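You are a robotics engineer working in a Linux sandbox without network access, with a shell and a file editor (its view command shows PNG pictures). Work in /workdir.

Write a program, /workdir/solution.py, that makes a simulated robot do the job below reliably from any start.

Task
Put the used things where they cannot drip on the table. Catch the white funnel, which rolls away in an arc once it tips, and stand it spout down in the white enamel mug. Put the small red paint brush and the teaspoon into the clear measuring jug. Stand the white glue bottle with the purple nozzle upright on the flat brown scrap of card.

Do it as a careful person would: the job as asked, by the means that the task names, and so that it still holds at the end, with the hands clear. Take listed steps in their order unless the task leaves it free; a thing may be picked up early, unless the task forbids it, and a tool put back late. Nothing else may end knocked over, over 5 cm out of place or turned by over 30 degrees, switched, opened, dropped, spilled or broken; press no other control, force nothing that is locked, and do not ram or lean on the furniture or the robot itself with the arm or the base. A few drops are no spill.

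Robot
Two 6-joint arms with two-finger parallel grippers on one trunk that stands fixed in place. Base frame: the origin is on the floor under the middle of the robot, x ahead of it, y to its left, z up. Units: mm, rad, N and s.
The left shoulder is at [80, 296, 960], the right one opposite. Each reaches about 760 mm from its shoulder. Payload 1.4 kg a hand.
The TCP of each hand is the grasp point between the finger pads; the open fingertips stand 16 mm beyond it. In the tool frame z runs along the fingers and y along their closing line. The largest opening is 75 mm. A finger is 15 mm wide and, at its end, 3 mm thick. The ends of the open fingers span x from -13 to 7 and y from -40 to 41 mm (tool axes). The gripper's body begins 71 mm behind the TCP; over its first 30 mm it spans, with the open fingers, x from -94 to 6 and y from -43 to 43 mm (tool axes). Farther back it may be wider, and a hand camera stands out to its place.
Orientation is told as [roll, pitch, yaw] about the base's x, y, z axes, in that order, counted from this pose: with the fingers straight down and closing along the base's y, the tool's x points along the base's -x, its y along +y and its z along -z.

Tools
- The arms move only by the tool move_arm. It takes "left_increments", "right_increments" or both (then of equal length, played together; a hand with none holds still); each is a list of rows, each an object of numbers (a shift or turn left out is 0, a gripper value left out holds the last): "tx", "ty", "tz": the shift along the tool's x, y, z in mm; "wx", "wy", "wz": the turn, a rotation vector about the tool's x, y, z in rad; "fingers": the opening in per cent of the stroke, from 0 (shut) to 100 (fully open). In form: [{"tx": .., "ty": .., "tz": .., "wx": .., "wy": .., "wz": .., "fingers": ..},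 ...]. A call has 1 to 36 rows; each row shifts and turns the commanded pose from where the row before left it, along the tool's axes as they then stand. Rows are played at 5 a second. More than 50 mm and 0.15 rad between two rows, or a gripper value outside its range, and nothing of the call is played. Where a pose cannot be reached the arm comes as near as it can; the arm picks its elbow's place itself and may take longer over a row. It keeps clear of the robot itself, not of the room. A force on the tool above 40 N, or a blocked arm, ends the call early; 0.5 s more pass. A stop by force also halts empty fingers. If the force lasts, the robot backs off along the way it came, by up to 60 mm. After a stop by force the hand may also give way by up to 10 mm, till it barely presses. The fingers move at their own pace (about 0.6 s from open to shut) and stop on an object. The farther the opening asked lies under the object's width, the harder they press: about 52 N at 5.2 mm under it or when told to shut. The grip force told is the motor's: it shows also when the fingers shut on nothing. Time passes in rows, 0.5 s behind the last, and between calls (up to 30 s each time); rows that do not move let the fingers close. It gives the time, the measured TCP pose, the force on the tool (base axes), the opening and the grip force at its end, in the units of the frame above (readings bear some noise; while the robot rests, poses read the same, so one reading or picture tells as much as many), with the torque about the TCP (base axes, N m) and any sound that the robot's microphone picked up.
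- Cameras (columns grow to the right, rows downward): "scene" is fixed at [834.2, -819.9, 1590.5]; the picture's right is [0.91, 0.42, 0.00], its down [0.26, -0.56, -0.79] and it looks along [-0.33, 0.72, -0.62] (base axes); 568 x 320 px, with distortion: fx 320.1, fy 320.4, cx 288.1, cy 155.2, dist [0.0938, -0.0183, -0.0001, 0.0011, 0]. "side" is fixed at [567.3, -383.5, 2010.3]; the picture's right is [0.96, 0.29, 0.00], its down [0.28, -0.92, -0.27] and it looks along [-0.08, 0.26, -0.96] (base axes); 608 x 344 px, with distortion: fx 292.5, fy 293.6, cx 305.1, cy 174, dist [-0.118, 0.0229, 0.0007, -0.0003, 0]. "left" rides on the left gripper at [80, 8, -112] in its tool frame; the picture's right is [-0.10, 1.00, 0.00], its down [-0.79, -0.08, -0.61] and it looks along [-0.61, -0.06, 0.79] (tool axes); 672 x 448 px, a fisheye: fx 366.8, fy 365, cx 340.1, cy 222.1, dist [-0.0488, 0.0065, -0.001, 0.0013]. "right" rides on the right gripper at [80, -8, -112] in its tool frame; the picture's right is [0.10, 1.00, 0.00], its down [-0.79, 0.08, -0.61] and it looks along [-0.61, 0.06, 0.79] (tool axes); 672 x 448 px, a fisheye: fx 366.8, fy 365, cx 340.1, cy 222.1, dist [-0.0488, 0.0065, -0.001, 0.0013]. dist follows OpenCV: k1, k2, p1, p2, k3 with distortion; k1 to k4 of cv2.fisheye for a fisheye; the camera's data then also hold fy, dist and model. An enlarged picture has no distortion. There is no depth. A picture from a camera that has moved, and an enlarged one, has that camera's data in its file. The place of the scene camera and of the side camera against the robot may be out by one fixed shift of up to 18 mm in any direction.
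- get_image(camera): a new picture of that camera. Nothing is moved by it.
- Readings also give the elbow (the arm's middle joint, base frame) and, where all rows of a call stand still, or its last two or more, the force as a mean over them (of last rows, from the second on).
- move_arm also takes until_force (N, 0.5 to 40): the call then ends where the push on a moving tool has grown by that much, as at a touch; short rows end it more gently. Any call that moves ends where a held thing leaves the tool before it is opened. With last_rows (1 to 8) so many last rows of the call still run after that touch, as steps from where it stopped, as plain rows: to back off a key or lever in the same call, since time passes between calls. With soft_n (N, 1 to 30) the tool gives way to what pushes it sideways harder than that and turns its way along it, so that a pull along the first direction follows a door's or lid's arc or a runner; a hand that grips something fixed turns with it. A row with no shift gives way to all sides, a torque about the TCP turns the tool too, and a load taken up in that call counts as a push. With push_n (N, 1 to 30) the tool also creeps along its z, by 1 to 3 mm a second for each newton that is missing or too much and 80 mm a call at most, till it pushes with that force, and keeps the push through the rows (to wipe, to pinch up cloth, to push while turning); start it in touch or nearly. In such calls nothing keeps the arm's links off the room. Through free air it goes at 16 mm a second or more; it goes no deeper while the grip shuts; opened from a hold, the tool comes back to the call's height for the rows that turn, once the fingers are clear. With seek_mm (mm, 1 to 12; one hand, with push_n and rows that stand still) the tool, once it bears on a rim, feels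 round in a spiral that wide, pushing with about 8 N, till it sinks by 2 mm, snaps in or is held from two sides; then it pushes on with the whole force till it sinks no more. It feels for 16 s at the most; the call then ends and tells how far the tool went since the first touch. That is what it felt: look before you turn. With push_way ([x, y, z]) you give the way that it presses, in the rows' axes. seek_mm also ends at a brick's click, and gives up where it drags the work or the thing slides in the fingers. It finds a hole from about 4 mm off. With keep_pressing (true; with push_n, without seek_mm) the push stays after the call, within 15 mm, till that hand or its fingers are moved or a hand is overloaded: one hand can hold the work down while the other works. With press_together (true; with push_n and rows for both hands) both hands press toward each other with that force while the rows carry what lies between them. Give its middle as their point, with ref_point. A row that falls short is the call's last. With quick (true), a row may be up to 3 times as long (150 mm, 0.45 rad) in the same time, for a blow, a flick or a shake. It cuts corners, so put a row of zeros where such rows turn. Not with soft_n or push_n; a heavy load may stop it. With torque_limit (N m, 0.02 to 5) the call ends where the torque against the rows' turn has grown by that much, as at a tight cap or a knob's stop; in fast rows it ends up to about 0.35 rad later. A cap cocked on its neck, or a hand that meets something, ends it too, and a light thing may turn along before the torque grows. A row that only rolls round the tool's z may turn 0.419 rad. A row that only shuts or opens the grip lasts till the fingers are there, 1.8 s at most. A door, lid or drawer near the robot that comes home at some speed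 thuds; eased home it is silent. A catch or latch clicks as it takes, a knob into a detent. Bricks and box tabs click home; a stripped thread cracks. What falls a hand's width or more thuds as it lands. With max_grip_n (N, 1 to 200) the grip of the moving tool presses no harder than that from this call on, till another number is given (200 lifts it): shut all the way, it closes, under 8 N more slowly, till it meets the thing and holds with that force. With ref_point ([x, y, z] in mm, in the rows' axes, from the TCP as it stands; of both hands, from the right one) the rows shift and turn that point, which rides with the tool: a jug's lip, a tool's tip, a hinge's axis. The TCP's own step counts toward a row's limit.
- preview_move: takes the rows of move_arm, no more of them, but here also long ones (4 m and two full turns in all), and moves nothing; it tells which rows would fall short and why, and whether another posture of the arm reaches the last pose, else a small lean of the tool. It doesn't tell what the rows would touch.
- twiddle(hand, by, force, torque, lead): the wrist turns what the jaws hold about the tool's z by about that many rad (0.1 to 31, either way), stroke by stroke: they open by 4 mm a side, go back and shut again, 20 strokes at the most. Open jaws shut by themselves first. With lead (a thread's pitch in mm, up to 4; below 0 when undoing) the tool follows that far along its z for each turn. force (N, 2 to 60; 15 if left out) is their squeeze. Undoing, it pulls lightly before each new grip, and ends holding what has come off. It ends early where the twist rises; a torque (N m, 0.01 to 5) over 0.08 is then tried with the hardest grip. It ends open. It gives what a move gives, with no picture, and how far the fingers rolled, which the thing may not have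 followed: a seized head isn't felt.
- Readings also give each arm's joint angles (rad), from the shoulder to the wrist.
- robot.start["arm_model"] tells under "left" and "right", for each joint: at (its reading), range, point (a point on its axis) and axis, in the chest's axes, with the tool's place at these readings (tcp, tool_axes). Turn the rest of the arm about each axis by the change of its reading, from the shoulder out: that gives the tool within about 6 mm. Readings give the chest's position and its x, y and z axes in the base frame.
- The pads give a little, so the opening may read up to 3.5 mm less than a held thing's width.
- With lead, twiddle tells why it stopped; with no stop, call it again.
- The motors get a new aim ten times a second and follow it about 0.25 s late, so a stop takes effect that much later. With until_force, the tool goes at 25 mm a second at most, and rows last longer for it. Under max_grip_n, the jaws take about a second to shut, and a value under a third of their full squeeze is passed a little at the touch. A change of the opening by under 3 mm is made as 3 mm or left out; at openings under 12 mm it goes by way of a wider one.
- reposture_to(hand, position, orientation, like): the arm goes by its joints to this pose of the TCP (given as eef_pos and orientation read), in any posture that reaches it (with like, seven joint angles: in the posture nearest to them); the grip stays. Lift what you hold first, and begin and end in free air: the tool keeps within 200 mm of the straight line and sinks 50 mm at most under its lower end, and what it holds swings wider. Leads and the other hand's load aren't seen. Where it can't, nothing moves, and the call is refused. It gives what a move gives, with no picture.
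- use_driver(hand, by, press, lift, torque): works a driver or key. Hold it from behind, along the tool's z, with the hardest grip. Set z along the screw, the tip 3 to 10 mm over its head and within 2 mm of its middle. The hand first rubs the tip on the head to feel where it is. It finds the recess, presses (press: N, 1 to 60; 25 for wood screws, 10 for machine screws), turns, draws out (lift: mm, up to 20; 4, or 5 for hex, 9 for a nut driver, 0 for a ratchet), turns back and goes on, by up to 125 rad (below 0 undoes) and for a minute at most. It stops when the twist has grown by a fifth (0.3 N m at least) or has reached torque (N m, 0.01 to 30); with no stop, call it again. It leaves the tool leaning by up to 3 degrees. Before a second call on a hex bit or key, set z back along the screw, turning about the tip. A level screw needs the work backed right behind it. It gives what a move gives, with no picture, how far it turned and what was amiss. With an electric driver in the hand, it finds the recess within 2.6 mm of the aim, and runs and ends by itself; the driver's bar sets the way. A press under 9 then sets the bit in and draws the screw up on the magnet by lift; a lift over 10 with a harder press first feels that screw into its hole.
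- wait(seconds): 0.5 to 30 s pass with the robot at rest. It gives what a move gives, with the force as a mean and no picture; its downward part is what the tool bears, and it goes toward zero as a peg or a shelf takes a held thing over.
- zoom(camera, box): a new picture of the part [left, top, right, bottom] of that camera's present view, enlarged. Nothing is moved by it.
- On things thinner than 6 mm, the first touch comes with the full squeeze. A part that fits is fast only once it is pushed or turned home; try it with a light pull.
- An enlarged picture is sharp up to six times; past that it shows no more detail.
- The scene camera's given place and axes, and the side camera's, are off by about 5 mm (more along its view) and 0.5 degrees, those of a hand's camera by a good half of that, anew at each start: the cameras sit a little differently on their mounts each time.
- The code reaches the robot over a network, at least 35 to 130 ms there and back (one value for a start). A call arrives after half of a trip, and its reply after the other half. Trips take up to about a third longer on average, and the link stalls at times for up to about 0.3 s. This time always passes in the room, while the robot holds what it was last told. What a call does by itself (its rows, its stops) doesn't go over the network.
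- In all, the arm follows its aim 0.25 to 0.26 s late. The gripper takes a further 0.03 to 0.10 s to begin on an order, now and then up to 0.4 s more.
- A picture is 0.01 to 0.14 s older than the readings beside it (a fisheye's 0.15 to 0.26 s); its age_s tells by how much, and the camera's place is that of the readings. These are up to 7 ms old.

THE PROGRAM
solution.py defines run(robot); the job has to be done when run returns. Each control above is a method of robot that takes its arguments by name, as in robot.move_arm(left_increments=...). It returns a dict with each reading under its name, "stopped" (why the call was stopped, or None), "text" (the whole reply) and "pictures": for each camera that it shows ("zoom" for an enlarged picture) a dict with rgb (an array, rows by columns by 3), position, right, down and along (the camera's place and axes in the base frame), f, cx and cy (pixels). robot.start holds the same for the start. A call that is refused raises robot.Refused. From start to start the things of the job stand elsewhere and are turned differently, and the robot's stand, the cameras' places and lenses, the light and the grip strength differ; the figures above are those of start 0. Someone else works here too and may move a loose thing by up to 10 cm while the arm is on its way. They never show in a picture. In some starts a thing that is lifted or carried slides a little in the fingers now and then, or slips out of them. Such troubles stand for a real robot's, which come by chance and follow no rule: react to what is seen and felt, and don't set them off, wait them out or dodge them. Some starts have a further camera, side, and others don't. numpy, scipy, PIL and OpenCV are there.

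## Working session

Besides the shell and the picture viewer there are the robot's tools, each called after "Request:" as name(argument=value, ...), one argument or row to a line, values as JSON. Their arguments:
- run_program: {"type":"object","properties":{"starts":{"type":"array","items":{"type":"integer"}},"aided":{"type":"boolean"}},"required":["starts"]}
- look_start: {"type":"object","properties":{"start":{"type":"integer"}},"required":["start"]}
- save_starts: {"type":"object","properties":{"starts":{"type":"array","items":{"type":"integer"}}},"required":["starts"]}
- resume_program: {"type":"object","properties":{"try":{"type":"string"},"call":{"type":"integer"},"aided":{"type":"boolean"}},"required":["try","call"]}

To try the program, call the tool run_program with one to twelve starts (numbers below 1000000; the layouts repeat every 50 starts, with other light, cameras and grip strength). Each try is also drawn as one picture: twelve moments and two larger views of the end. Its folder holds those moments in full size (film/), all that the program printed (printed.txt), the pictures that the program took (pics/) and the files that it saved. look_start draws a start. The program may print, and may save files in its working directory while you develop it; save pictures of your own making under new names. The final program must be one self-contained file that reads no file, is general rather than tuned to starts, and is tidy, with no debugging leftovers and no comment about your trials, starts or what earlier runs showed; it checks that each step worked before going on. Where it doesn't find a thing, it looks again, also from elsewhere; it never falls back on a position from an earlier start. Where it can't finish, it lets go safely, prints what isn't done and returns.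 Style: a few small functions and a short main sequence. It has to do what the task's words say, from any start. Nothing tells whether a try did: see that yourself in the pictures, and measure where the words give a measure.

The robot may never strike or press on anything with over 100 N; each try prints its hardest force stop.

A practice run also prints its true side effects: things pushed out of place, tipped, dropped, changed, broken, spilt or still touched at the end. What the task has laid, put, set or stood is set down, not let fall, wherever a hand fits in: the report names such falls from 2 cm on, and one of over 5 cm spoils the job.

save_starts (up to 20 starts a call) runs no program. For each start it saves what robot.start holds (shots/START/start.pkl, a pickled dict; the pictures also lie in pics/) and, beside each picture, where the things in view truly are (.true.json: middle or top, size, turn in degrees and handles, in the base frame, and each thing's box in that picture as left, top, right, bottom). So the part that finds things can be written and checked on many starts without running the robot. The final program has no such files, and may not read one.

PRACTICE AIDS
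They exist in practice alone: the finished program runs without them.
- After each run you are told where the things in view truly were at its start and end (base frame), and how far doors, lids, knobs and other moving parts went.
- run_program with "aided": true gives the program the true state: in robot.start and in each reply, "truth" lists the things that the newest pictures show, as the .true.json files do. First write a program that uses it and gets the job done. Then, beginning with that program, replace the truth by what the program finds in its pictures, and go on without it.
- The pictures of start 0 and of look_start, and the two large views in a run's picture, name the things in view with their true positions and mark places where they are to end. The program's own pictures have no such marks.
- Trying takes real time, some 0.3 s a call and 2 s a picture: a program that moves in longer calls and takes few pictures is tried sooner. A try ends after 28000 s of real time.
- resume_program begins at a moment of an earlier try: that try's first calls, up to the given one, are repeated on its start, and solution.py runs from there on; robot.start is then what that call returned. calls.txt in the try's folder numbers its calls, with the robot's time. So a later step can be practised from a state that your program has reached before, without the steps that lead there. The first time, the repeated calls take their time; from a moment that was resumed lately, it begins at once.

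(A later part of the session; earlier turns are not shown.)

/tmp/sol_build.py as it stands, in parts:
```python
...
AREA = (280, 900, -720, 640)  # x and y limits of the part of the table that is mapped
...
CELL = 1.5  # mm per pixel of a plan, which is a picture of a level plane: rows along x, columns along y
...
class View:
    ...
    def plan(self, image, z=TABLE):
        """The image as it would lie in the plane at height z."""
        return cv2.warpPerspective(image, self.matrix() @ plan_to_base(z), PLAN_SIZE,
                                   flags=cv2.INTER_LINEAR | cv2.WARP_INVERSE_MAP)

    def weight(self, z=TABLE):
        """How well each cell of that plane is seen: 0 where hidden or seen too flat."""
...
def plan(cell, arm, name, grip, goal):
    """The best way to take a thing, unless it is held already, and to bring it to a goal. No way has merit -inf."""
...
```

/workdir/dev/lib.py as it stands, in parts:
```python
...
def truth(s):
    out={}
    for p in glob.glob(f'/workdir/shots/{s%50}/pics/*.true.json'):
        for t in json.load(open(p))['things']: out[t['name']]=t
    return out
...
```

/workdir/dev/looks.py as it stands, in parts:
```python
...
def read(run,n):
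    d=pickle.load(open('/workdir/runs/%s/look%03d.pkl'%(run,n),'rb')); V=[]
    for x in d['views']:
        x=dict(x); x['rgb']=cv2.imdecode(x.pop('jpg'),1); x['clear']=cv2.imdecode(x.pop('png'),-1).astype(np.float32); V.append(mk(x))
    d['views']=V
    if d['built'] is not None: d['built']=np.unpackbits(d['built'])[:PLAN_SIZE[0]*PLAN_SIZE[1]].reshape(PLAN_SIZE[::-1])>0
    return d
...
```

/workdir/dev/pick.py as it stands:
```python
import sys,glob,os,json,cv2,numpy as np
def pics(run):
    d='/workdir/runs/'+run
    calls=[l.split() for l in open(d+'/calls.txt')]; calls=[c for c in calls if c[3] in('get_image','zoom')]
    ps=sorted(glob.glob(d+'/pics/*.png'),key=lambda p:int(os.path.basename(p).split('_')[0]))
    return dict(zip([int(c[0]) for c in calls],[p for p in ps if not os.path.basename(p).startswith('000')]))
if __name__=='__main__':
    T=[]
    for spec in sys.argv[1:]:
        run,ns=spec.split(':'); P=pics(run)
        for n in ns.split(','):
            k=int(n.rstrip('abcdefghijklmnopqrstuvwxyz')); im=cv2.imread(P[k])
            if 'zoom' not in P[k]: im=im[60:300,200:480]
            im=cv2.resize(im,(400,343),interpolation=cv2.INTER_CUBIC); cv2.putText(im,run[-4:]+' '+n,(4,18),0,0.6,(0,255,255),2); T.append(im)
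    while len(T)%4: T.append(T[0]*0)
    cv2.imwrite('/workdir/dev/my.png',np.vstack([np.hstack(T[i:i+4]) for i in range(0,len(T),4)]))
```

```bash
cd /workdir/dev; export OMP_NUM_THREADS=1; cat > t_end.py <<'E'
from looks import *
runs=sorted(p.split('/')[-2] for p in glob.glob('/workdir/runs/*/look001.pkl'))
sel=[r for r in runs if truth(int(r.split('start')[1]))['scrap card']['centre'][1]>180]+runs[40:100:5]
T=[]
for r in sel:
    try: d=read(r,1)
    except Exception as e: print(r,'bad'); continue
    V=d['views']; end=truth(int(r.split('start')[1]))['scrap card']['centre'][1]-840
    num=sum(v.weight()*v.plan(v.rgb)[...,0] for v in V); den=sum(v.weight() for v in V)
    tone=num.sum(0)/(den.sum(0)+1); g=gaussian_filter1d(tone,2,order=1)[:130]
    print(r,len(V),'end',end,'found',AREA[2]+CELL*g.argmax(),'slope %.1f'%g.max(),'ratio %.2f'%(g.max()/np.median(tone)),np.round(tone[:130:10]).astype(int))
    T.append(np.clip(num/(den+.01),0,255).astype(np.uint8)[:,:200])
n=8
while len(T)%n: T.append(T[0]*0)
cv2.imwrite('/workdir/dev/my.png',np.vstack([np.hstack(T[i:i+n]) for i in range(0,len(T),n)]))
E
python t_end.py
```

```text
017_start20 19 end -650.0 found -649.5 slope 8.2 ratio 0.06 [ 82  89  92  96  93 141 145 152 159 171 175 165 162]
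019_start26 19 end -650.0 found -643.5 slope 4.4 ratio 0.03 [ 42  50  52  64  81  95 124 130 129 148 152 154 152]
020_start26 19 end -650.0 found -643.5 slope 4.9 ratio 0.04 [ 42  50  53  67  82  94 127 130 128 149 151 154 152]
021_start12 16 end -650.0 found -645.0 slope 6.6 ratio 0.05 [ 64  60  70  71  72  88 115 117 120 142 139 141 139]
022_start116 22 end -600.0 found -598.5 slope 9.5 ratio 0.07 [ 46  47  52  53  52  53  48  52  64 121 124 125 146]
025_start120 22 end -650.0 found -646.5 slope 11.7 ratio 0.09 [ 77  80  75  72  55 109 127 129 136 147 152 150 150]
025_start125 25 end -650.0 found -652.5 slope 7.9 ratio 0.07 [ 51  51  54  55  57 108 109 117 127 132 137 135 138]
025_start132 22 end -650.0 found -649.5 slope 13.0 ratio 0.08 [ 89  89  91  92  93 168 168 172 178 186 190 185 189]
027_start138 25 end -650.0 found -651.0 slope 8.3 ratio 0.06 [ 62  64  68  70  72 124 124 130 135 143 146 145 148]
030_start226 20 end -650.0 found -654.0 slope 9.9 ratio 0.06 [ 82  87  88  86  86 152 155 152 168 180 186 179 184]
038_start6116 22 end -600.0 found -595.5 slope 9.1 ratio 0.07 [ 74  77  75  80  78  75  65  66  68 128 130 130 144]
046_start388 23 end -650.0 found -649.5 slope 10.0 ratio 0.07 [ 64  68  72  79  85 147 152 155 164 171 175 169 172]
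022_start118 26 end -700.0 found -696.0 slope 8.3 ratio 0.06 [ 66  64 114 115 121 130 141 149 146 152 153 152 143]
025_start120 22 end -650.0 found -646.5 slope 11.7 ratio 0.09 [ 77  80  75  72  55 109 127 129 136 147 152 150 150]
025_start133 24 end -750.0 found -694.5 slope 1.9 ratio 0.01 [122 122 134 136 138 137 146 143 142 139 147 148 149]
027_start139 26 end -800.0 found -645.0 slope 1.5 ratio 0.01 [143 140 145 146 143 146 144 143 137 140 134 128 126]
028_start146 22 end -700.0 found -693.0 slope 10.7 ratio 0.07 [ 75  74 137 147 153 157 167 170 170 174 171 175 159]
029_start203 25 end -700.0 found -696.0 slope 9.5 ratio 0.07 [ 64  63 125 125 137 140 150 154 154 158 158 158 145]
029_start222 26 end -800.0 found -651.0 slope 1.2 ratio 0.01 [120 122 123 122 120 126 127 131 129 133 122 122 122]
030_start231 24 end -800.0 found -634.5 slope 1.6 ratio 0.01 [140 142 143 144 151 129 141 138 144 141 146 134 131]
031_start242 24 end -800.0 found -633.0 slope 1.4 ratio 0.01 [149 160 168 169 169 161 166 164 171 167 168 158 147]
033_start255 20 end -750.0 found -715.5 slope 1.3 ratio 0.01 [132 135 137 134 137 138 141 139 141 144 143 144 138]
038_start328 24 end -800.0 found -628.5 slope 1.8 ratio 0.01 [160 162 153 159 155 148 142 150 149 142 141 140 127]
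045_start410 26 end -800.0 found -621.0 slope 1.7 ratio 0.01 [137 139 146 148 151 155 129 141 141 143 140 144 126]
```

```bash
cd /workdir/dev; export OMP_NUM_THREADS=1; python pick.py 075_start433310:240,241,366,367,368,376,377,385,386,383,402,403
```

```text
(no output)
```

View /workdir/dev/my.png

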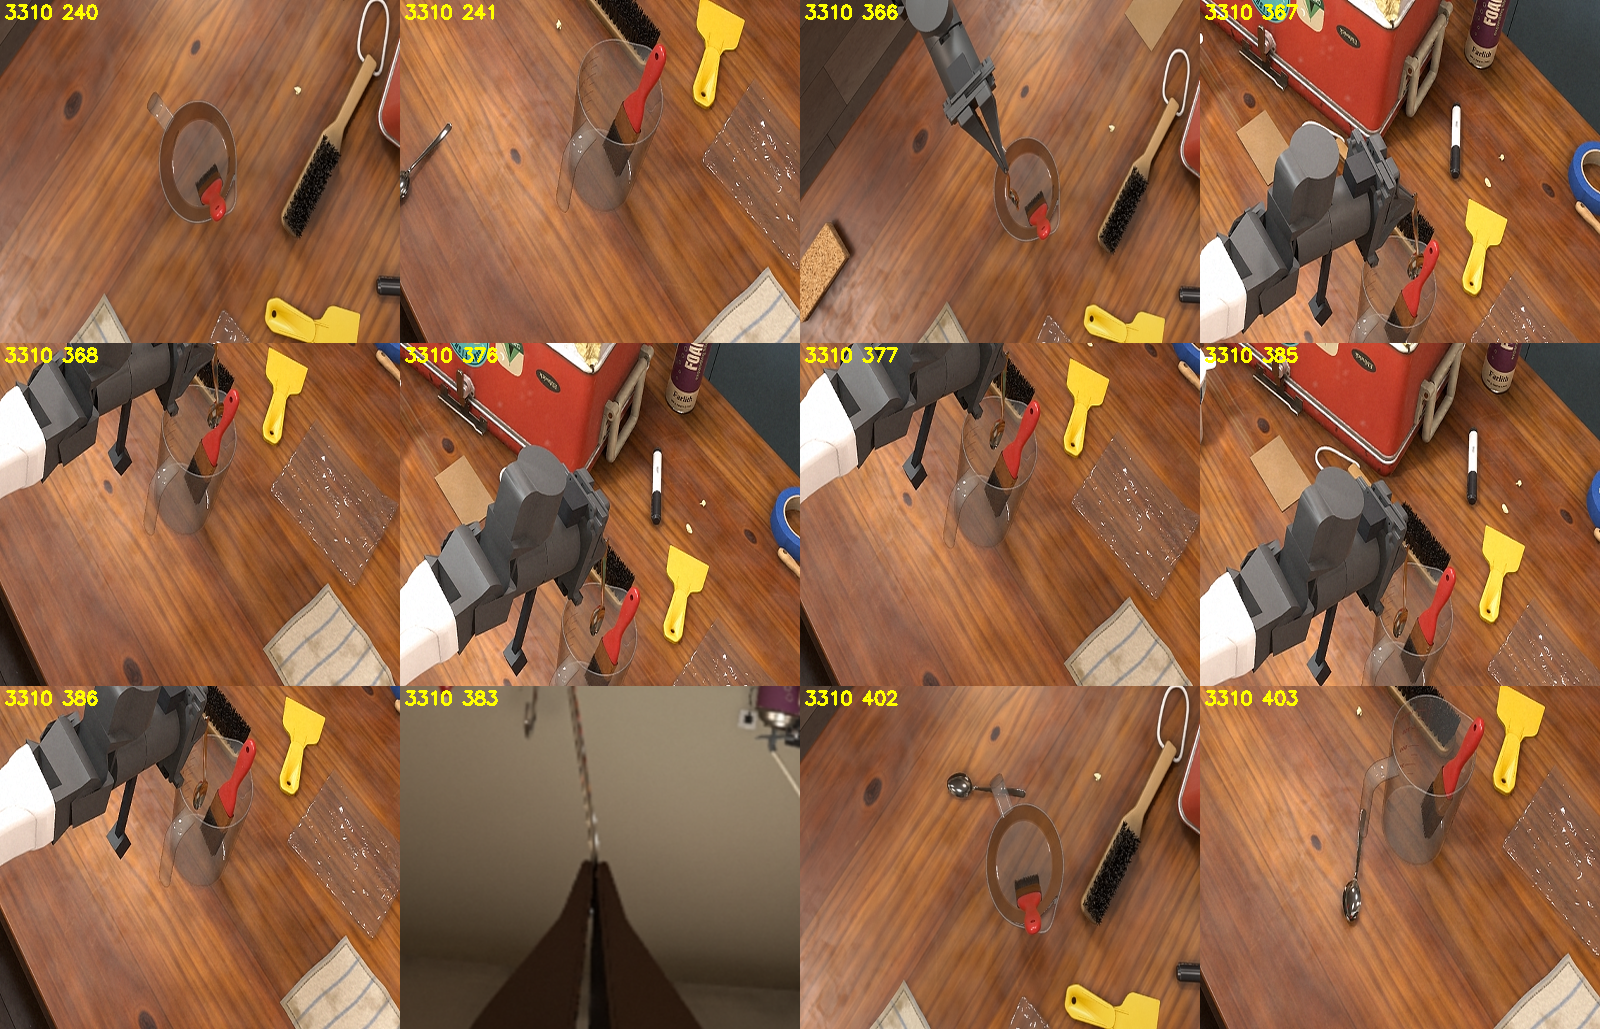

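```bash
cd /workdir; cmp solution.py /tmp/solution_072.py && echo same; wc -l solution.py src/*.py; cat src/h_skills.py
```

```text
same
  1575 solution.py
   168 src/a_base.py
   209 src/b_views.py
    98 src/c_shapes.py
   191 src/c_sight.py
   165 src/d_motion.py
   201 src/e_cell.py
   227 src/g_plans.py
   316 src/h_skills.py
  3150 total


# ---------------------------------------------------------------- steps

# How far a held thing may be from where it was last seen, in tool axes: if it has kept still, slid, or nearly slid out.
STEADY, SLID, ADRIFT = (2.5, 1.5, 2.5, 0.015, 0.025, 0.015), (7, 2, 7, 0.03, 0.15, 0.03), (14, 5, 14, 0.15, 0.25, 0.15)
PRESS = 5  # how far below the table the fingertips aim for the thin spoon
LEANS = {"funnel": [(-10, 0.3)], "brush": [(-36, 0.57), (-10, 0.42), (20, 0.22)], "spoon": [(-40, 0.72), (-5, 0.42)]}


def around(*poses):
    return np.vstack([pose[:3, 3] + 120 * BALL for pose in poses])


def own_view(arm, views):
    return next(view for view in views if view.camera == arm.hand)


def trim_arm(arm, own, change):
    """Correct an arm's pose by how a thing shows displaced, unless the chart has done so."""
    if not own.charted:
        arm.trim, own.pose = change @ arm.trim, change @ own.pose


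def refit_spoon(arm, own, others):
    """The hand's own camera sees the thin spoon's swing about the pads edge-on, so the other cameras judge that."""
    swings = np.arange(-5, 6) * 0.09
    poses = arm.pose() @ turn("y", swings) @ inv(arm.hold)
    fits = [fit("spoon", pose, others, shift(), (4, 4, 3, 0, 0, 0), HELD_SPOON) for pose in poses]
    k = np.argmax([found.match for found in fits] - 0.2 * abs(swings) - 0.05 * (swings != 0))
    if fits[k].match > 0.42:
        arm.hold = inv(poses[k]) @ arm.pose()
        trim_arm(arm, own, fits[k].pose @ inv(poses[k]))
    tool = arm.pose()
    found = fit("spoon", tool @ inv(arm.hold), others + [own], tool, (3.5, 1.5, 3.5, *STEADY[3:]))
    if found.match > 0.42:
        arm.hold = inv(found.pose) @ tool


def discounted(found, toll):
    return found._replace(match=found.match - toll - 0.4 * max(0.55 - found.match, 0))


def wander(name, found, views, tool):
    """The best fit of a held thing that is reached by random hops of shrinking length."""
    for hop in from_six(RNG.normal(size=(50, 6)) * np.outer(np.linspace(1, 0.2, 50), ADRIFT)):
        found = best([found, fit(name, tool @ hop @ inv(tool) @ found.pose, views, tool, SLID)])
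    return found


def refit(arm, own, others):
    """Fit the hold on a bulky thing; a slide has to fit clearly better than the hold as it was."""
    if arm.thing == "bottle" and arm.width() < 37:  # it narrows upward, so the opening tells how far it has slid
        arm.hold = shift(z=max(np.interp(arm.width(), (27, 37), (129, 109)) - arm.hold[2, 3], 0)) @ arm.hold
    sags = (0, 12, 24) if arm.thing == "bottle" else (0,)
    trim_arm(arm, own, displacement(arm.thing, arm.pose() @ inv(arm.hold), others, sags).pose)
    tool, views = arm.pose(), others + [own]
    found = fit(arm.thing, tool @ inv(arm.hold), views, tool, STEADY)
    for swing in (0, 0.15, -0.15):
        if found.match < SURE or not swing:
            slid = fit(arm.thing, tool @ turn("y", swing) @ inv(arm.hold), views, tool, SLID)
            found = best([found, discounted(slid, 0.06 + 0.2 * abs(swing))])
    if found.match < 0.45:
        found = best([found, discounted(wander(arm.thing, found, views, tool), 0.1)])
    if found.match > 0.25:
        arm.hold = inv(found.pose) @ tool


def check_hold(arm, views):
    """See that the thing is still held, and how it now sits between the fingers."""
    if not arm.holding():
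        raise Trouble(f"the {arm.thing} is no longer held")
    own = own_view(arm, views)
    (refit_spoon if arm.thing == "spoon" else refit)(arm, own, [view for view in charted(views) if view is not own])


def sight(cell, arm, name):
    """Where a thing is that the arm is about to take. If the chart can't trim the arm, the thing does."""
    views, giver = cell.look(around(cell.where(name))), cell.other(arm)
    if giver.thing:
        check_hold(giver, views)
    seen, own = giver.thing or cell.locate(name, views), own_view(arm, views)
    found = displacement(name, cell.where(name), [own])
    if not seen and not found.match:
        del cell.things[name]
        raise Trouble(f"the {name} is not to be seen")
    trim_arm(arm, own, inv(found.pose))
    return cell.where(name)


def take(cell, job):
    """Approach the thing in two stages with a look after each, and close the fingers on it."""
    arm, planned = job.arm, cell.where(job.name) @ job.hold
    arm.fingers(job.grip.opening)
    cell.travel(arm, inverse(arm.hand, planned @ BACK))
    arm.grip = job.grip
    for short, within in ((22, 4), (6, 2)):
        pose = sight(cell, arm, job.name)
        tool = above_table(pose @ job.hold)
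        if gap(tool, planned) > 15:
            raise Trouble(f"the {job.name} has moved")
        arm.reach(tool @ shift(z=-short), 50, within, 2)
    arm.reach(shift(z=-PRESS * (job.name == "spoon")) @ tool, 30, 2)
    try:
        arm.fingers(0)
    except Trouble:  # the call also stops where the thing leaves the other hand for this one
        if not (cell.other(arm).thing and arm.pressing()):
            raise
    if not job.grip.width[0] < arm.width() < job.grip.width[1]:
        raise Trouble(f"the fingers missed the {job.name}")
    hold = inv(pose) @ arm.pose()
    arm.thing, arm.hold = job.name, hold @ shift(y=(inv(hold) @ job.hold)[1, 3])


def rake(cell, name):
    """Draw a flat thing nearer that lies where no grip gets at it."""
    arm = cell.arms["left" if middle(name, cell.things[name])[1] > 0 else "right"]
    tool, end = plan_rake(cell, arm, name)
    arm.fingers(0)
    cell.travel(arm, inverse(arm.hand, lifted(cell, tool)))
    arm.grip = SHUT
    sight(cell, arm, name)
    arm.reach(tool, 40)
    for pose in between(tool, end, np.array([0.3, 0.6, 1])):
        arm.nudge(pose, 40)
    let_go(arm)


def pick_up(cell, name):
    try:
        job = choose(cell, name)
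    except Trouble:
        if HOME[name] == "jug":
            rake(cell, name)
        raise
    take(cell, job)
    job.arm.reach(lifted(cell, job.arm.pose()))


def check_way(cell, job, pose):
    """Look at the held thing and its goal. Returns the tool pose that now brings it to a pose in the goal's frame."""
    views = cell.look(around(job.arm.pose(), frame(cell, job.goal) @ job.down))
    check_hold(job.arm, views)
    if job.goal.base:
        load = apply(cell.where(job.name), SPARSE[job.name])
        for view in views:
            view.hide(load, np.full(len(load), 8.0))
        cell.locate(job.goal.base, views)
    return frame(cell, job.goal) @ pose @ job.arm.hold


def carry(cell, name, to_table=False):
    """Bring the held thing above its next goal, anew whenever the goal or the hold turns out to have changed."""
    arm = cell.holder(name)
    check_hold(arm, cell.look(around(arm.pose())))
    for _ in range(4):
        job = choose(cell, name, to_table)
        planned = frame(cell, job.goal) @ job.above @ job.hold
        cell.travel(arm, inverse(arm.hand, planned))
        arm.reach(planned)
        if gap(check_way(cell, job, job.above), planned) < 12:
            return job
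    raise Trouble(f"the {name} does not keep still")


def let_go(arm, lift=8):
    """Open the fingers, lift them off whatever they may touch, and draw back along them."""
    grip, arm.grip, arm.thing = arm.grip, None, None
    arm.fingers(grip.opening)
    clear = shift(z=lift) @ arm.pose()
    arm.slide(arm.solve(clear))
    arm.slide(arm.solve(clear @ BACK))


def set_down(cell, job):
    """Lower the thing, rest its weight and let go. Outside the deep jug there is a last look just before it lands."""
    arm, hover, tool = job.arm, job.arm.aimed_joints(), frame(cell, job.goal) @ job.down @ job.arm.hold
    try:
        above = frame(cell, job.goal) @ job.above @ arm.hold
        arm.reach(above)
        arm.reach(between(tool, above, 20 / job.goal.rise))
        if job.goal.base != "jug":
            planned, tool = tool, check_way(cell, job, job.down)
            if gap(tool, planned) > 25:
                raise Trouble(f"the {job.name} or its goal has moved")
    except Trouble:
        arm.slide(hover)
        if job.goal.base == "jug":
            give_up(cell, job.name)
        raise
    arm.nudge(shift(z=6) @ tool, 30)
    arm.nudge(tool, 30)
    if job.goal.base != "jug":
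        arm.slide(arm.solve(shift(z=-3) @ tool), 30)
    cell.things[job.name] = landed(job.name, frame(cell, job.goal) @ job.down)
    let_go(arm, 25 if job.goal.base == "jug" else 8)  # in the jug the fingers first have to clear its rim
    cell.park(arm)


def hand_over(cell, giver):
    """The other arm takes the offered funnel by its rim."""
    job = plan(cell, cell.other(giver), giver.thing, RIM, GOALS[giver.thing])
    if job.merit == -np.inf:
        raise Trouble(f"no way to hand the {job.name} over")
    take(cell, job)
    let_go(giver)
    cell.park(giver)


def in_place(cell, name, lost=False):
    """Whether a thing that has left the hand is seen in its place. One that may be lost is looked for from all sides."""
    home = cell.things[HOME[name]]
    views = charted(cell.survey() if lost else cell.look(around(home)))
    if name == "bottle":
        if not cell.locate(name, views):
            return False
        foot = (RESTS["card"][0][0] @ inv(home) @ cell.things[name])[:2, 3]
        return upright(cell.things[name]) and (abs(foot) < (45, 28)).all()
    poses = [home @ turn("z", azimuth) @ stood(x, 0, 5, 0, lean, 0)
             for azimuth in np.arange(12) * np.pi / 6 for x, lean in LEANS[name]]
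    found = best(fit(name, pose, views, pose @ shift(z=80), (9, 9, 4, 0.12, 0.12, 0.4)) for pose in poses)
    if found.match < SURE:
        stray = cell.seek(name, views if lost else charted(cell.look()))
        if stray.match > SURE and not lost:
            return in_place(cell, name, lost=True)
        if stray.match > max(found.match, SEEN) and lost:
            cell.things[name] = stray.pose
            return False
    if found.match > 0.2:
        cell.things[name] = found.pose
        return True
    return False


def free_hands(cell):
    """Open and park the hands that hold nothing, and look for what has slipped out of them."""
    for arm in cell.arms.values():
        if arm.thing and not arm.pressing():
            arm.fingers(0)
        if not arm.holding():
            name = arm.thing
            over_home = name and norm(cell.where(name)[:2, 3] - cell.things[HOME[name]][:2, 3]) < 120
            cell.things.pop(name, None)
            cell.laid.pop(name, None)
            if arm.grip:
                let_go(arm)
            cell.park(arm)
            if over_home and in_place(cell, name, lost=True):
                cell.done.add(name)


def update(cell, name):
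    """Find the things again: from where the arms are parked, else from all sides."""
    def enough(views, radius):
        return needed <= {thing for thing in cell.loose() if cell.locate(thing, views, radius)}

    needed = {name, HOME[name]}
    if not (needed <= set(cell.things) and enough(cell.look(), NEARBY) or enough(cell.survey(), FAR)):
        raise Trouble(f"the {name} or the {HOME[name]} is not to be seen")


def deliver(cell, name):
    """One go at a thing: to its place, into the other hand, or to where it is easier to take."""
    free_hands(cell)
    if name in cell.done:
        return
    if not cell.holder(name):
        update(cell, name)
        pick_up(cell, name)
    job = carry(cell, name)
    if not job.goal.rise:
        return hand_over(cell, job.arm)
    set_down(cell, job)
    if job.goal is not GOALS[name]:
        cell.laid[name].append(middle(name, cell.things[name]))
    elif in_place(cell, name):
        cell.done.add(name)


def give_up(cell, name):
    """Lay a thing that can't be delivered as it is held on a free part of the table."""
    free_hands(cell)
    if cell.holder(name):
        set_down(cell, carry(cell, name, to_table=True))


def put_down(cell, name):
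    """As the last resort, lower a thing straight down and let go."""
    arm = cell.holder(name)
    if arm:
        cell.things[name] = landed(name, cell.where(name))
        try:
            arm.slide(arm.solve(cell.things[name] @ arm.hold), 40)
        finally:
            let_go(arm)
    free_hands(cell)


def attempt(step, cell, *arguments):
    """Do a step; if it goes wrong, tell why and leave it to the next one to look afresh."""
    try:
        step(cell, *arguments)
    except (Trouble, cell.robot.Refused) as trouble:
        print(step.__name__, *arguments, "-", trouble)


def run(robot):
    cell = Cell(robot)
    attempt(Cell.raise_arms, cell)
    for name in HOME:
        for step in [deliver] * 24 + [give_up] * 2 + [put_down]:
            if name not in cell.done:
                attempt(step, cell, name)
    for name in HOME:
        if name not in cell.done:
            print(f"Not done: the {name} is not in its place.")
```

```bash
cd /workdir; cat src/e_cell.py; grep -n "def front_edge" -A32 src/c_sight.py
```

```text
# ---------------------------------------------------------------- the work cell

PARKED = np.array([-0.25, -0.75, 1.85, 1.2, 0, 0])  # joint angles of the right arm; the left mirrors them
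SURVEY = np.array([[0.67, 0.15, 1.27, 1.41, -0.45, -1.88], [-0.24, 0.49, 0.72, 1.4, 0.34, -1.83],
                   [0.37, 0.1, 1.1, 1.44, -0.12, 0.38], [-0.19, 0.21, 1.33, 0.93, 0.41, 1.87],
                   [-0.56, 0.52, 0.93, 1.09, 0.67, 1.85]])
UNSEEN = np.vstack([lattice((330, 660), (-700, 700), (1055, 1055), 20), lattice((660, 660), (-700, 700), (1055, 1260), 20)])
WORK_AREA = lattice((340, 800), (-620, 560), (TABLE, TABLE + 140), 35)
NEARBY = 135  # how far around its last place a thing is looked for at first
HOME = {"funnel": "mug", "brush": "jug", "spoon": "jug", "bottle": "card"}


def mirrored(hand, q):
    return q * np.where([True, False, False, False, True, True], -SIDE[hand], 1)


def charted(views):
    return [view for view in views if view.charted]


class Cell:
    """The arms, the cameras and what is known about the things on the table."""

    def __init__(self, robot):
        self.robot, self.arms = robot, {}
        self.arms.update({hand: Arm(robot, hand, self.arms) for hand in SIDE})
        self.fixed = {name: picture_pose(robot.start["pictures"][name])
                      for name in ("side", "scene") if name in robot.start["pictures"]}
        self.chart, self.built, self.fixtures, self.edge = None, None, UNSEEN, AREA[0]
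        self.things, self.first_seen, self.done, self.laid = {}, {}, set(), defaultdict(list)

    def other(self, arm):
        return self.arms["left" if arm.hand == "right" else "right"]

    def holder(self, name):
        return next((arm for arm in self.arms.values() if arm.thing == name), None)

    def where(self, name):
        arm = self.holder(name)
        return arm.pose() @ inv(arm.hold) if arm else self.things[name]

    def space(self, arm, carried=None):
        """The free space for an arm: as things are, or as they will be once it carries a thing alone."""
        other = self.other(arm)
        centres, radii = other.balls(mirrored(other.hand, PARKED) if carried else None)
        skin = (centres[:, None] + radii[:, None, None] * BALL).reshape(-1, 3)
        things = np.vstack([self.fixtures] + [apply(self.where(name), SHAPES[name])
                                              for name in self.things if name not in (carried, arm.thing, "card")])
        floors = [norm(things - self.things[name][:3, 3]) < 50 for name in ("mug", "jug") if name in self.things]
        things = things[~(np.any(floors, 0) & (things[:, 2] < TABLE + 8) & (carried is not None))]
        return Space(arm, np.vstack([things, skin]), self.edge)

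    def travel(self, arm, goal):
        for q in self.space(arm).route(goal):
            arm.swing(q)

    def park(self, arm):
        if abs(arm.joints() - mirrored(arm.hand, PARKED)).max() > 0.2:
            self.travel(arm, mirrored(arm.hand, PARKED))

    def masked(self, view):
        for arm in self.arms.values():
            centres, radii = arm.balls()
            if view.camera == arm.hand:
                own = hand_balls(arm.width())
                own = own[own[:, 2] > -100]
                view.hide(apply(view.pose @ inv(arm.mount), own[:, :3]), own[:, 3] + 2.5)
            else:
                view.hide(centres, radii + 7)
        return view

    def hand_view(self, arm):
        """A new view from a hand. If it fits the chart, it trims the arm's pose."""
        arm.reply = self.robot.wait(seconds=0.5)
        plain = forward(arm.hand, arm.joints()) @ arm.mount
        view = View(self.robot.get_image(camera=arm.hand)["pictures"][arm.hand], arm.hand, plain)
        view.joints = arm.read_joints()
        self.masked(view)
        view.charted = self.chart is not None and register([view], self.chart, (5, 0.015), 600)
        if view.charted:
            arm.trim = view.pose @ inv(plain)
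        view.pose = arm.trim @ plain
        return view

    def fixed_views(self, points):
        """Enlarged pictures from the fixed cameras that together show the points."""
        views = []
        for name, pose in self.fixed.items():
            picture = self.robot.start["pictures"][name]
            full, local = np.array(picture["rgb"].shape[1::-1]), apply(inv(pose), points)
            pixels = cv2.projectPoints(local, np.zeros(3), np.zeros(3), lens_matrix(picture),
                                       np.array(picture.get("dist", np.zeros(5)), float))[0][:, 0]
            pixels = pixels[((pixels > 0) & (pixels < full)).all(1) & (norm(local[:, :2]) < 1.4 * local[:, 2])]
            if not len(pixels):
                continue
            size = full / np.clip(np.median(norm(local)) / picture["f"] / 1.15, 1.5, 5)
            low, span = pixels.min(0), np.ptp(pixels, axis=0) + 1
            counts = np.ceil(span / size / 0.97)
            for tile in np.unique((pixels - low) // (span / counts), axis=0):
                corner = np.clip(low + (tile + 0.5) * span / counts - size / 2, 0, full - size)
                zoom = self.robot.zoom(camera=name, box=np.r_[corner, corner + size].tolist())["pictures"]["zoom"]
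                views.append(self.masked(View(zoom, name, pose)))
        return views

    def look(self, points=WORK_AREA):
        return [self.hand_view(arm) for arm in self.arms.values()] + self.fixed_views(points)

    def raise_arms(self):
        for arm in self.arms.values():
            pose = arm.pose()
            arm.slide(arm.solve(shift(z=max(1015 - pose[2, 3], 0)) @ pose), 150)
            arm.swing(np.r_[arm.joints()[0], PARKED[1:]])
            arm.swing(mirrored(arm.hand, PARKED))

    def tour(self):
        """Hand views from all over the table."""
        views = []
        for arm in self.arms.values():
            for q in SURVEY:
                self.travel(arm, mirrored(arm.hand, q))
                views.append(self.hand_view(arm))
            self.park(arm)
        return views

    def calibrate(self, fixed, views):
        """Bring all cameras and both arms into agreement on the wood grain, as one fixed camera sees it."""
        main, *others = self.fixed
        for doubt, tries in (((10, 0.05), 4000), ((3, 0.008), 200), (None, 0)):
            self.chart = grain_map([view for view in fixed if view.camera == main])[0]
            if not tries:
                break
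            sightings = [view for view in views if register([view], self.chart, doubt, tries)]
            if any(sum(view.camera == hand for view in sightings) < 2 for hand in SIDE):
                raise Trouble("the hand cameras could not be calibrated")
            self.fixed[main] = calibrate(self.arms, sightings, self.fixed[main], (doubt[0], 0.008 if tries > 200 else 0.002))
            for view in fixed + views:
                arm = self.arms.get(view.camera)
                view.pose = forward(arm.hand, view.joints + arm.offset) @ arm.mount if arm else self.fixed[view.camera]
        for view in views:
            view.charted = register([view], self.chart, (3, 0.008), 200)
        for name in others:
            tiles = [view for view in fixed if view.camera == name]
            if tiles and register(tiles, self.chart, (8, 0.01), 600):
                self.fixed[name] = tiles[0].pose

    def survey(self):
        """Views of the table from all sides. The first ones calibrate and show what is built up on it."""
        fixed, views = self.fixed_views(WORK_AREA), self.tour()
        if self.built is None:
            self.calibrate(fixed, views)
            self.built, self.edge = built_up(fixed + views), front_edge(fixed + views)
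            rows, columns = np.nonzero((self.built > cv2.erode(self.built.astype(np.uint8), disc(15)))[::6, ::6])
            self.fixtures = np.vstack([cells_to_points(6 * rows, 6 * columns, TABLE + z) for z in range(0, 370, 10)])
            block = self.seek("block", charted(fixed + views))
            self.things.update({"block": block.pose} if block.match > SURE else {})
        return fixed + views

    def loose(self):
        """The things that are still to be moved or to take something up."""
        return [name for name in PARTS if any(name in job for job in HOME.items() if job[0] not in self.done)]

    def free_cells(self, name, centre, radius):
        """Where on the table, within a circle, the middle of a thing could be."""
        taken = self.built.astype(np.uint8)
        for other in set(self.things) - {name, "card"}:
            points = apply(self.where(other), SHAPES[other])
            cells = (points[points[:, 2] < TABLE + 40, 1::-1] - [AREA[2], AREA[0]]) / CELL
            if len(cells):
                cv2.fillConvexPoly(taken, cv2.convexHull(cells.astype(np.int32)), 1)
        taken[:20] = taken[-40:] = taken[:, :40] = taken[:, -20:] = 1
        near = norm((cells_to_points(*np.indices(taken.shape), 0) - centre)[..., :2]) < radius
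        return near & (cv2.dilate(taken, disc(17)) == 0)

    def seek(self, name, views, centre=0, radius=FAR):
        """The best fit of a thing on the table. What looked the same when it was first seen elsewhere doesn't count."""
        place, before = self.first_seen.get(name, (0, []))
        fits = [found for found in search(name, views, self.free_cells(name, centre, radius))
                if norm(middle(name, found.pose) - place) < 40 or found.match > match(name, found.pose, before) + 0.07]
        return best(fits + [Fit(0.0, shift())])

    def locate(self, name, views, radius=NEARBY):
        """Whether a thing is seen on the table: where it was, else around there. What stands in it moves along."""
        old, views = self.things.get(name), charted(views)
        if old is None:
            found = self.seek(name, views)
        else:
            found = fit_resting(name, old, views)
            if found.match < SURE:
                other = self.seek(name, views, middle(name, old), radius)
                found = other if other.match > max(found.match, SEEN) + 0.07 else found
            if upright(found.pose) and name != "bottle" and gap(found.pose, old) > 8:
                found = settle(name, found.pose, views)
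        if found.match > SEEN:
            self.things[name] = found.pose
            self.first_seen.setdefault(name, (middle(name, found.pose), views))
            for content in self.done:
                if HOME[content] == name:
                    self.things[content] = found.pose @ inv(old) @ self.things[content]
        return found.match > SEEN
178:def front_edge(views):
179-    """The x at which the table begins: there its wood rises out of the dark floor."""
180-    tone = sum(view.weight() * view.plan(view.rgb)[..., 0] for view in views).sum(1)
181-    tone /= sum(view.weight() for view in views).sum(1) + 1
182-    return AREA[0] + CELL * gaussian_filter1d(tone, 2, order=1)[:130].argmax()
183-
184-
185-def built_up(views):
186-    """Cells taken by large things that stand along the back of the table."""
187-    covered = (sum(view.weight() * (0.55 - wood(view)) for view in views) > 0).astype(np.uint8)
188-    covered = cv2.morphologyEx(cv2.morphologyEx(covered, cv2.MORPH_CLOSE, disc(9)), cv2.MORPH_OPEN, disc(25))
189-    labels = cv2.connectedComponents(covered)[1]
190-    behind = np.isin(labels, labels[-30:][covered[-30:] > 0]).astype(np.uint8)
191-    return cv2.erode(cv2.dilate(behind, disc(75)), disc(55)) > 0
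```

```bash
cd /workdir; cat src/g_plans.py
```

```text
# ---------------------------------------------------------------- grips, goals and plans

BACK = shift(z=-55)  # from a grip to where the approach begins and the retreat ends
FINGER_BALLS = 24
ANY = (-np.pi, np.pi)

# hold: the tool's pose in the thing's frame; down and above: the thing's poses in the goal's frame
Plan = namedtuple("Plan", "merit arm name grip goal hold down above")


class Family:
    """Poses with their costs, made from parameters that lie between limits."""
    bend = 0.2  # of a grip: the least bend of the elbow
    sway = pull = 0  # of a goal: how far the thing may be leant and drawn toward the arm as it rises

    def __init__(self, make, *limits, **facts):
        self.make, (self.low, self.high) = make, np.reshape(limits, (-1, 2)).T
        self.__dict__.update(facts)

    def __call__(self, shares):
        return self.make(*(self.low + np.clip(shares, 0, 1) * (self.high - self.low)).T)


def across(height, azimuth, lean, flip):
    """A pinch across the thing's axis; at lean 0 the fingers point down that axis."""
    return shift(z=height) @ turn("z", azimuth) @ turn("y", lean) @ DOWN @ turn("z", np.pi * (flip > 0))


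def by_handle(height, side, lean, flip):
    """A flat handle rolls over unless both fingertips are level."""
    askew = np.interp(abs(np.sin(side)), (0, 0.06, 0.2, 0.6), (0, 2, 35, 50))
    return across(height, side, lean, flip), askew + 3 * abs(lean - 1.5)


def by_spout(height, azimuth, lean, flip):
    return across(height, azimuth, lean, flip), 3 * abs(lean - 2.1)


def by_rim(azimuth, swing, flip):
    wall = turn("z", azimuth) @ shift(52.5, 0, 113) @ turn("y", 0.45) @ turn("x", swing)
    return wall @ DOWN @ turn("z", np.pi / 2 * np.sign(flip)), 8 * abs(swing)


def by_body(height, lean, flip):
    return across(height, 0, lean, flip), 0.1 * height - 8


def by_cap(azimuth, lean, flip):
    return across(141, azimuth, lean, flip), 15


SHUT = Family(None, opening=0, width=0)
SPOUT = Family(by_spout, (24, 30), ANY, (1.6, 2.7), (-1, 1), opening=60, width=(7, 21))
RIM = Family(by_rim, (0.7, 5.6), (-0.6, 0.6), (-1, 1), opening=42, width=(1.5, 14))
GRIPS = {
    "funnel": [RIM, SPOUT],
    "brush": [Family(by_handle, (146, 152), (-0.4, 0.4), (0.85, 2.3), (-1, 1), opening=50, width=(15, 29))],
    "spoon": [Family(by_handle, (100, 122), (face - 0.4, face + 0.4), (0.85, 2.3), (-1, 1), opening=32, width=(1, 12))
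              for face in (0, np.pi)],
    "bottle": [Family(by_body, (75, 94), (-1.6, 1.6), (-1, 1), opening=75, width=(32, 48), bend=0.55),
               Family(by_cap, ANY, (0.5, 1.6), (-1, 1), opening=70, width=(22, 34), bend=0.55)],
}


def stood(x, y, z, azimuth, lean, spin):
    return shift(x, y, z) @ turn("z", azimuth) @ turn("y", lean) @ turn("z", spin)


def in_mug(azimuth, lean, spin):
    return stood(0, 0, 7, azimuth, lean, spin), 0


def in_jug(x, y, z, azimuth, lean, spin):
    return stood(x, y, z, azimuth, lean, spin), 0.4 * (z - 8) + np.maximum(z - 20, 0)


def against_far_wall(offset, z, azimuth, lean, spin):
    pose, cost = in_jug(offset * np.cos(azimuth), offset * np.sin(azimuth), z, azimuth, lean, spin)
    return pose, cost + 3 * abs(azimuth) + 0.15 * (25 - offset) + 4 * abs(np.sin(spin))


def on_card(x, y, spin):
    return inv(RESTS["card"][0][0]) @ stood(x, y, 3, 0, 0, spin), 0.3 * abs(x) + 0.6 * abs(y)


GOALS = {
    "funnel": Family(in_mug, ANY, (0, 0.06), ANY, base="mug", rise=92, sway=0.7),
    "brush": Family(against_far_wall, (-25, 25), (8, 30), (-2, 2), (0.12, 0.45), ANY, base="jug", rise=158, sway=0.6),
    "spoon": Family(in_jug, (-36, 36), (-36, 36), (8, 36), ANY, (0, 0.6), ANY, base="jug", rise=158, sway=0.6),
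    "bottle": Family(on_card, (-18, 18), (-12, 12), ANY, base="card", rise=60, sway=0.1, pull=40),
}


def offered(taker):
    """The funnel in the air between the arms, its mouth toward the taker."""
    def make(x, y, z, azimuth, lean, spin):
        side = SIDE[taker.hand]
        return stood(x, side * y, z, side * azimuth, lean, spin), 8 * abs(azimuth - 2.3) + 8 * abs(lean - 1.4)
    return Family(make, (440, 520), (-70, 10), (1080, 1180), (1.9, 2.6), (1.0, 1.8), ANY, base=None, rise=0)


def handy(name, giver, taker, tried):
    """On the table before the taker, in line with its reach and away from the places already tried."""
    def make(x, y, z, yaw, way, spin):
        dx, dy, way = x - 60, y - 300 * SIDE[taker.hand], (way > 0) * (len(RESTS[name]) - 1)
        askew = abs(np.cos(yaw - np.arctan2(dy, dx) + np.pi / 2 * (name == "bottle"))) * (name != "funnel")
        rests = np.array([rest for rest, _ in RESTS[name]])
        cost = 30 * askew + 0.15 * abs(np.hypot(dx, dy) - 430) + 25 * way * (name != "spoon") + 1.5 * (z - 1)
        cost += 8 * (giver is not taker) + sum(30 * np.exp(-(np.hypot(x - a, y - b) / 80) ** 2) for a, b, _ in tried)
        return on_table(x, y, yaw) @ shift(z=z) @ rests[way] @ turn("z", spin * (name == "funnel")), cost
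    return Family(make, (430, 560), (-360, 360), (1, 22), ANY, (-1, 1), ANY, base=None, rise=50)


def frame(cell, goal):
    """The frame in which a goal is given; how a round vessel is turned doesn't count."""
    pose = cell.things[goal.base] if goal.base else shift()
    return shift(*pose[:3, 3]) if upright(pose) else pose


def above_table(tool):
    """Draw tool poses back till the fingertips are no lower than the table."""
    tips = apply(tool, vec([7, 7, -8, -8], [6, -6, 6, -6], 16))[..., 2].min(-1)
    return tool @ shift(z=-np.minimum(np.maximum(TABLE - tips, 0) / np.maximum(-tool[..., 2, 2], 0.3), 16))


def lifted(cell, tool):
    """Tool poses raised off the table: away from its front edge if that is near, else toward the robot."""
    return shift(np.clip((cell.edge + 160 - tool[..., 0, 3]) / 4, -12, 15), 0, 50) @ tool


def snag(cell, tool, opening):
    """How many mm too low a fingertip is that has to close in over the table's edge."""
    x, _, z = np.moveaxis(apply(tool, vec([7, -8, 7, -8], np.array([1, 1, -1, -1]) * opening / 2, 16)), -1, 0)
    return ((x < cell.edge + 4) * np.maximum(TABLE + 2 - z, 0)).max(-1) * (x.max(-1) > cell.edge)


def raised(arm, thing, goal, share):
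    """A thing's poses lifted from a goal, with a share of the lean and the pull toward the arm that it allows."""
    x, y, z = thing[:, :3, 3].T
    pivot = shift(x, y, z) @ turn("z", np.arctan2(y - 300 * SIDE[arm.hand], x - 60))
    return pivot @ shift(-share * goal.pull, 0, goal.rise) @ turn("y", -share * goal.sway) @ inv(pivot) @ thing


def within_wall(down, above):
    """Whether a long thing stays inside the jug's wall all the way down."""
    axis = apply(between(down, above, np.linspace(0, 0.8, 5)), vec(0, 0, np.arange(0, 150, 14)))
    return ((axis[..., 2] > 150) | (norm(axis[..., :2]) < 54)).all((0, 2))


def safety(grip, empty, laden, tool, hover, load=None):
    """How much room, in mm, an arm has: laden between these tool poses and hover, empty on the way straight back."""
    way = between(tool, hover, np.linspace(0, 1, 4))
    q = inverse(laden.arm.hand, np.concatenate([way, [tool, tool @ BACK]]))
    room = np.minimum(100 * joint_room(q - laden.arm.offset, grip.bend).min(0), 16)
    for space, part, opening in ((empty, q[4:], grip.opening), (laden, q[:4], np.mean(grip.width))):
        good = room > 2
        room[good] = np.minimum(room[good], space.hand_room(part[:, good], opening, FINGER_BALLS, 14).min(0) + 2)
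    if load is not None:
        good = room > 2
        room[good] = np.minimum(room[good], 1.5 * laden.gaps(apply(way[:, good], load[good]), 1, 11).min((0, 2)))
    return room - 30 * (~good)


def plan(cell, arm, name, grip, goal):
    """The best way to take a thing, unless it is held already, and to bring it to a goal. No way has merit -inf."""
    pose, base, count = cell.where(name), frame(cell, goal), len(grip.low)
    here, there = cell.space(arm), cell.space(arm, name)

    def weigh(x):
        (hold, cost), (down, extra) = grip(x[:, :count]), goal(x[:, count:-1])
        room, share = np.full((2, len(x)), 16.0), np.clip(x[:, -1], 0, 1)
        if arm.thing:
            hold, cost = np.array([arm.hold] * len(x)), 0
        else:
            tool = above_table(pose @ hold)
            hold, room[0] = inv(pose) @ tool, safety(grip, here, there, tool, lifted(cell, tool))
            cost = cost + 10 * snag(cell, tool, grip.opening)
        above, good = raised(arm, base @ down, goal, share), room[0] > 2
        if goal.base == "jug":
            good &= within_wall(down, inv(base) @ above)
        room[1] = -200
        room[1, good] = safety(grip, there, there, (base @ down @ hold)[good], (above @ hold)[good],
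                               apply(inv(hold[good]), SPARSE[name]))
        brink = np.maximum(cell.edge + 40 - apply(base @ down, SPARSE[name])[..., 0].min(-1), 0)
        cost = cost + extra + 5 * share * goal.sway + 0.3 * brink
        merit = (room + 2 * np.minimum(room - 9, 0) + 3 * np.minimum(room - 5, 0)).sum(0) - cost
        return merit, room.min(0), hold, down, inv(base) @ above

    x = evolve(lambda x: weigh(x)[0], RNG.uniform(size=(2500, count + len(goal.low) + 1)), 0.18, 20, 160, 16, 0.83)[0]
    merit, room, *poses = (column[0] for column in weigh(x[None]))
    return Plan(merit if room > 3 else -np.inf, arm, name, grip, goal, *poses)


def choose(cell, name, to_table=False):
    """A plan that brings a thing to its place; else one that hands it over, or lays it where it is easier to take."""
    near, holder = cell.arms["left" if cell.things[HOME[name]][1, 3] > 0 else "right"], cell.holder(name)
    taker, tried = cell.other(near) if name == "funnel" else near, cell.laid[name]
    ways = [(holder, holder.grip)] if holder else list(product(cell.arms.values(), GRIPS[name]))
    stages = [[(arm, grip, GOALS[name]) for arm, grip in ways],
              [(arm, grip, offered(near)) for arm, grip in ways if grip is SPOUT and arm is not near],
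              [(arm, grip, handy(name, arm, taker, tried)) for arm, grip in ways]]
    job = Plan(-np.inf, *[None] * 7)
    for options in stages[2 * to_table:]:
        job = best([job] + [plan(cell, arm, name, grip, goal) for arm, grip, goal in options])
        if job.merit > 8 - 12 * len(tried) - 8 * bool(holder):
            break
    if job.merit == -np.inf:
        raise Trouble(f"no way to move the {name}")
    return job


def plan_rake(cell, arm, name):
    """Tool poses between which shut fingertips, pressed on a flat thing, draw it toward the arm."""
    def make(station, swerve, tilt, roll):
        x, y, _ = apply(cell.things[name], vec(0, 0, station)).T
        spot = on_table(x, y, np.arctan2(y - 300 * SIDE[arm.hand], x - 60) + swerve)
        tool = spot @ shift(20, 0, 2) @ turn("y", -tilt) @ DOWN @ turn("z", roll) @ shift(z=-16)
        room = safety(SHUT, space, space, tool, end := spot @ shift(-100) @ inv(spot) @ tool)
        return np.where(room > 3, 100, 0) + room - 0.15 * abs(station - 70) - 8 * (tilt + abs(swerve)), tool, end

    space, strokes = cell.space(arm, name), Family(make, (20, 135), (-0.9, 0.9), (0.2, 1.15), (-2, 2))
    x, merit = evolve(lambda x: strokes(x)[0], RNG.uniform(size=(1500, 4)), 0.18, 15, 120, 12, 0.8)
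    if merit < 50:
        raise Trouble(f"the {name} lies out of reach")
    return [poses[0] for poses in strokes(x[None])[1:]]
```

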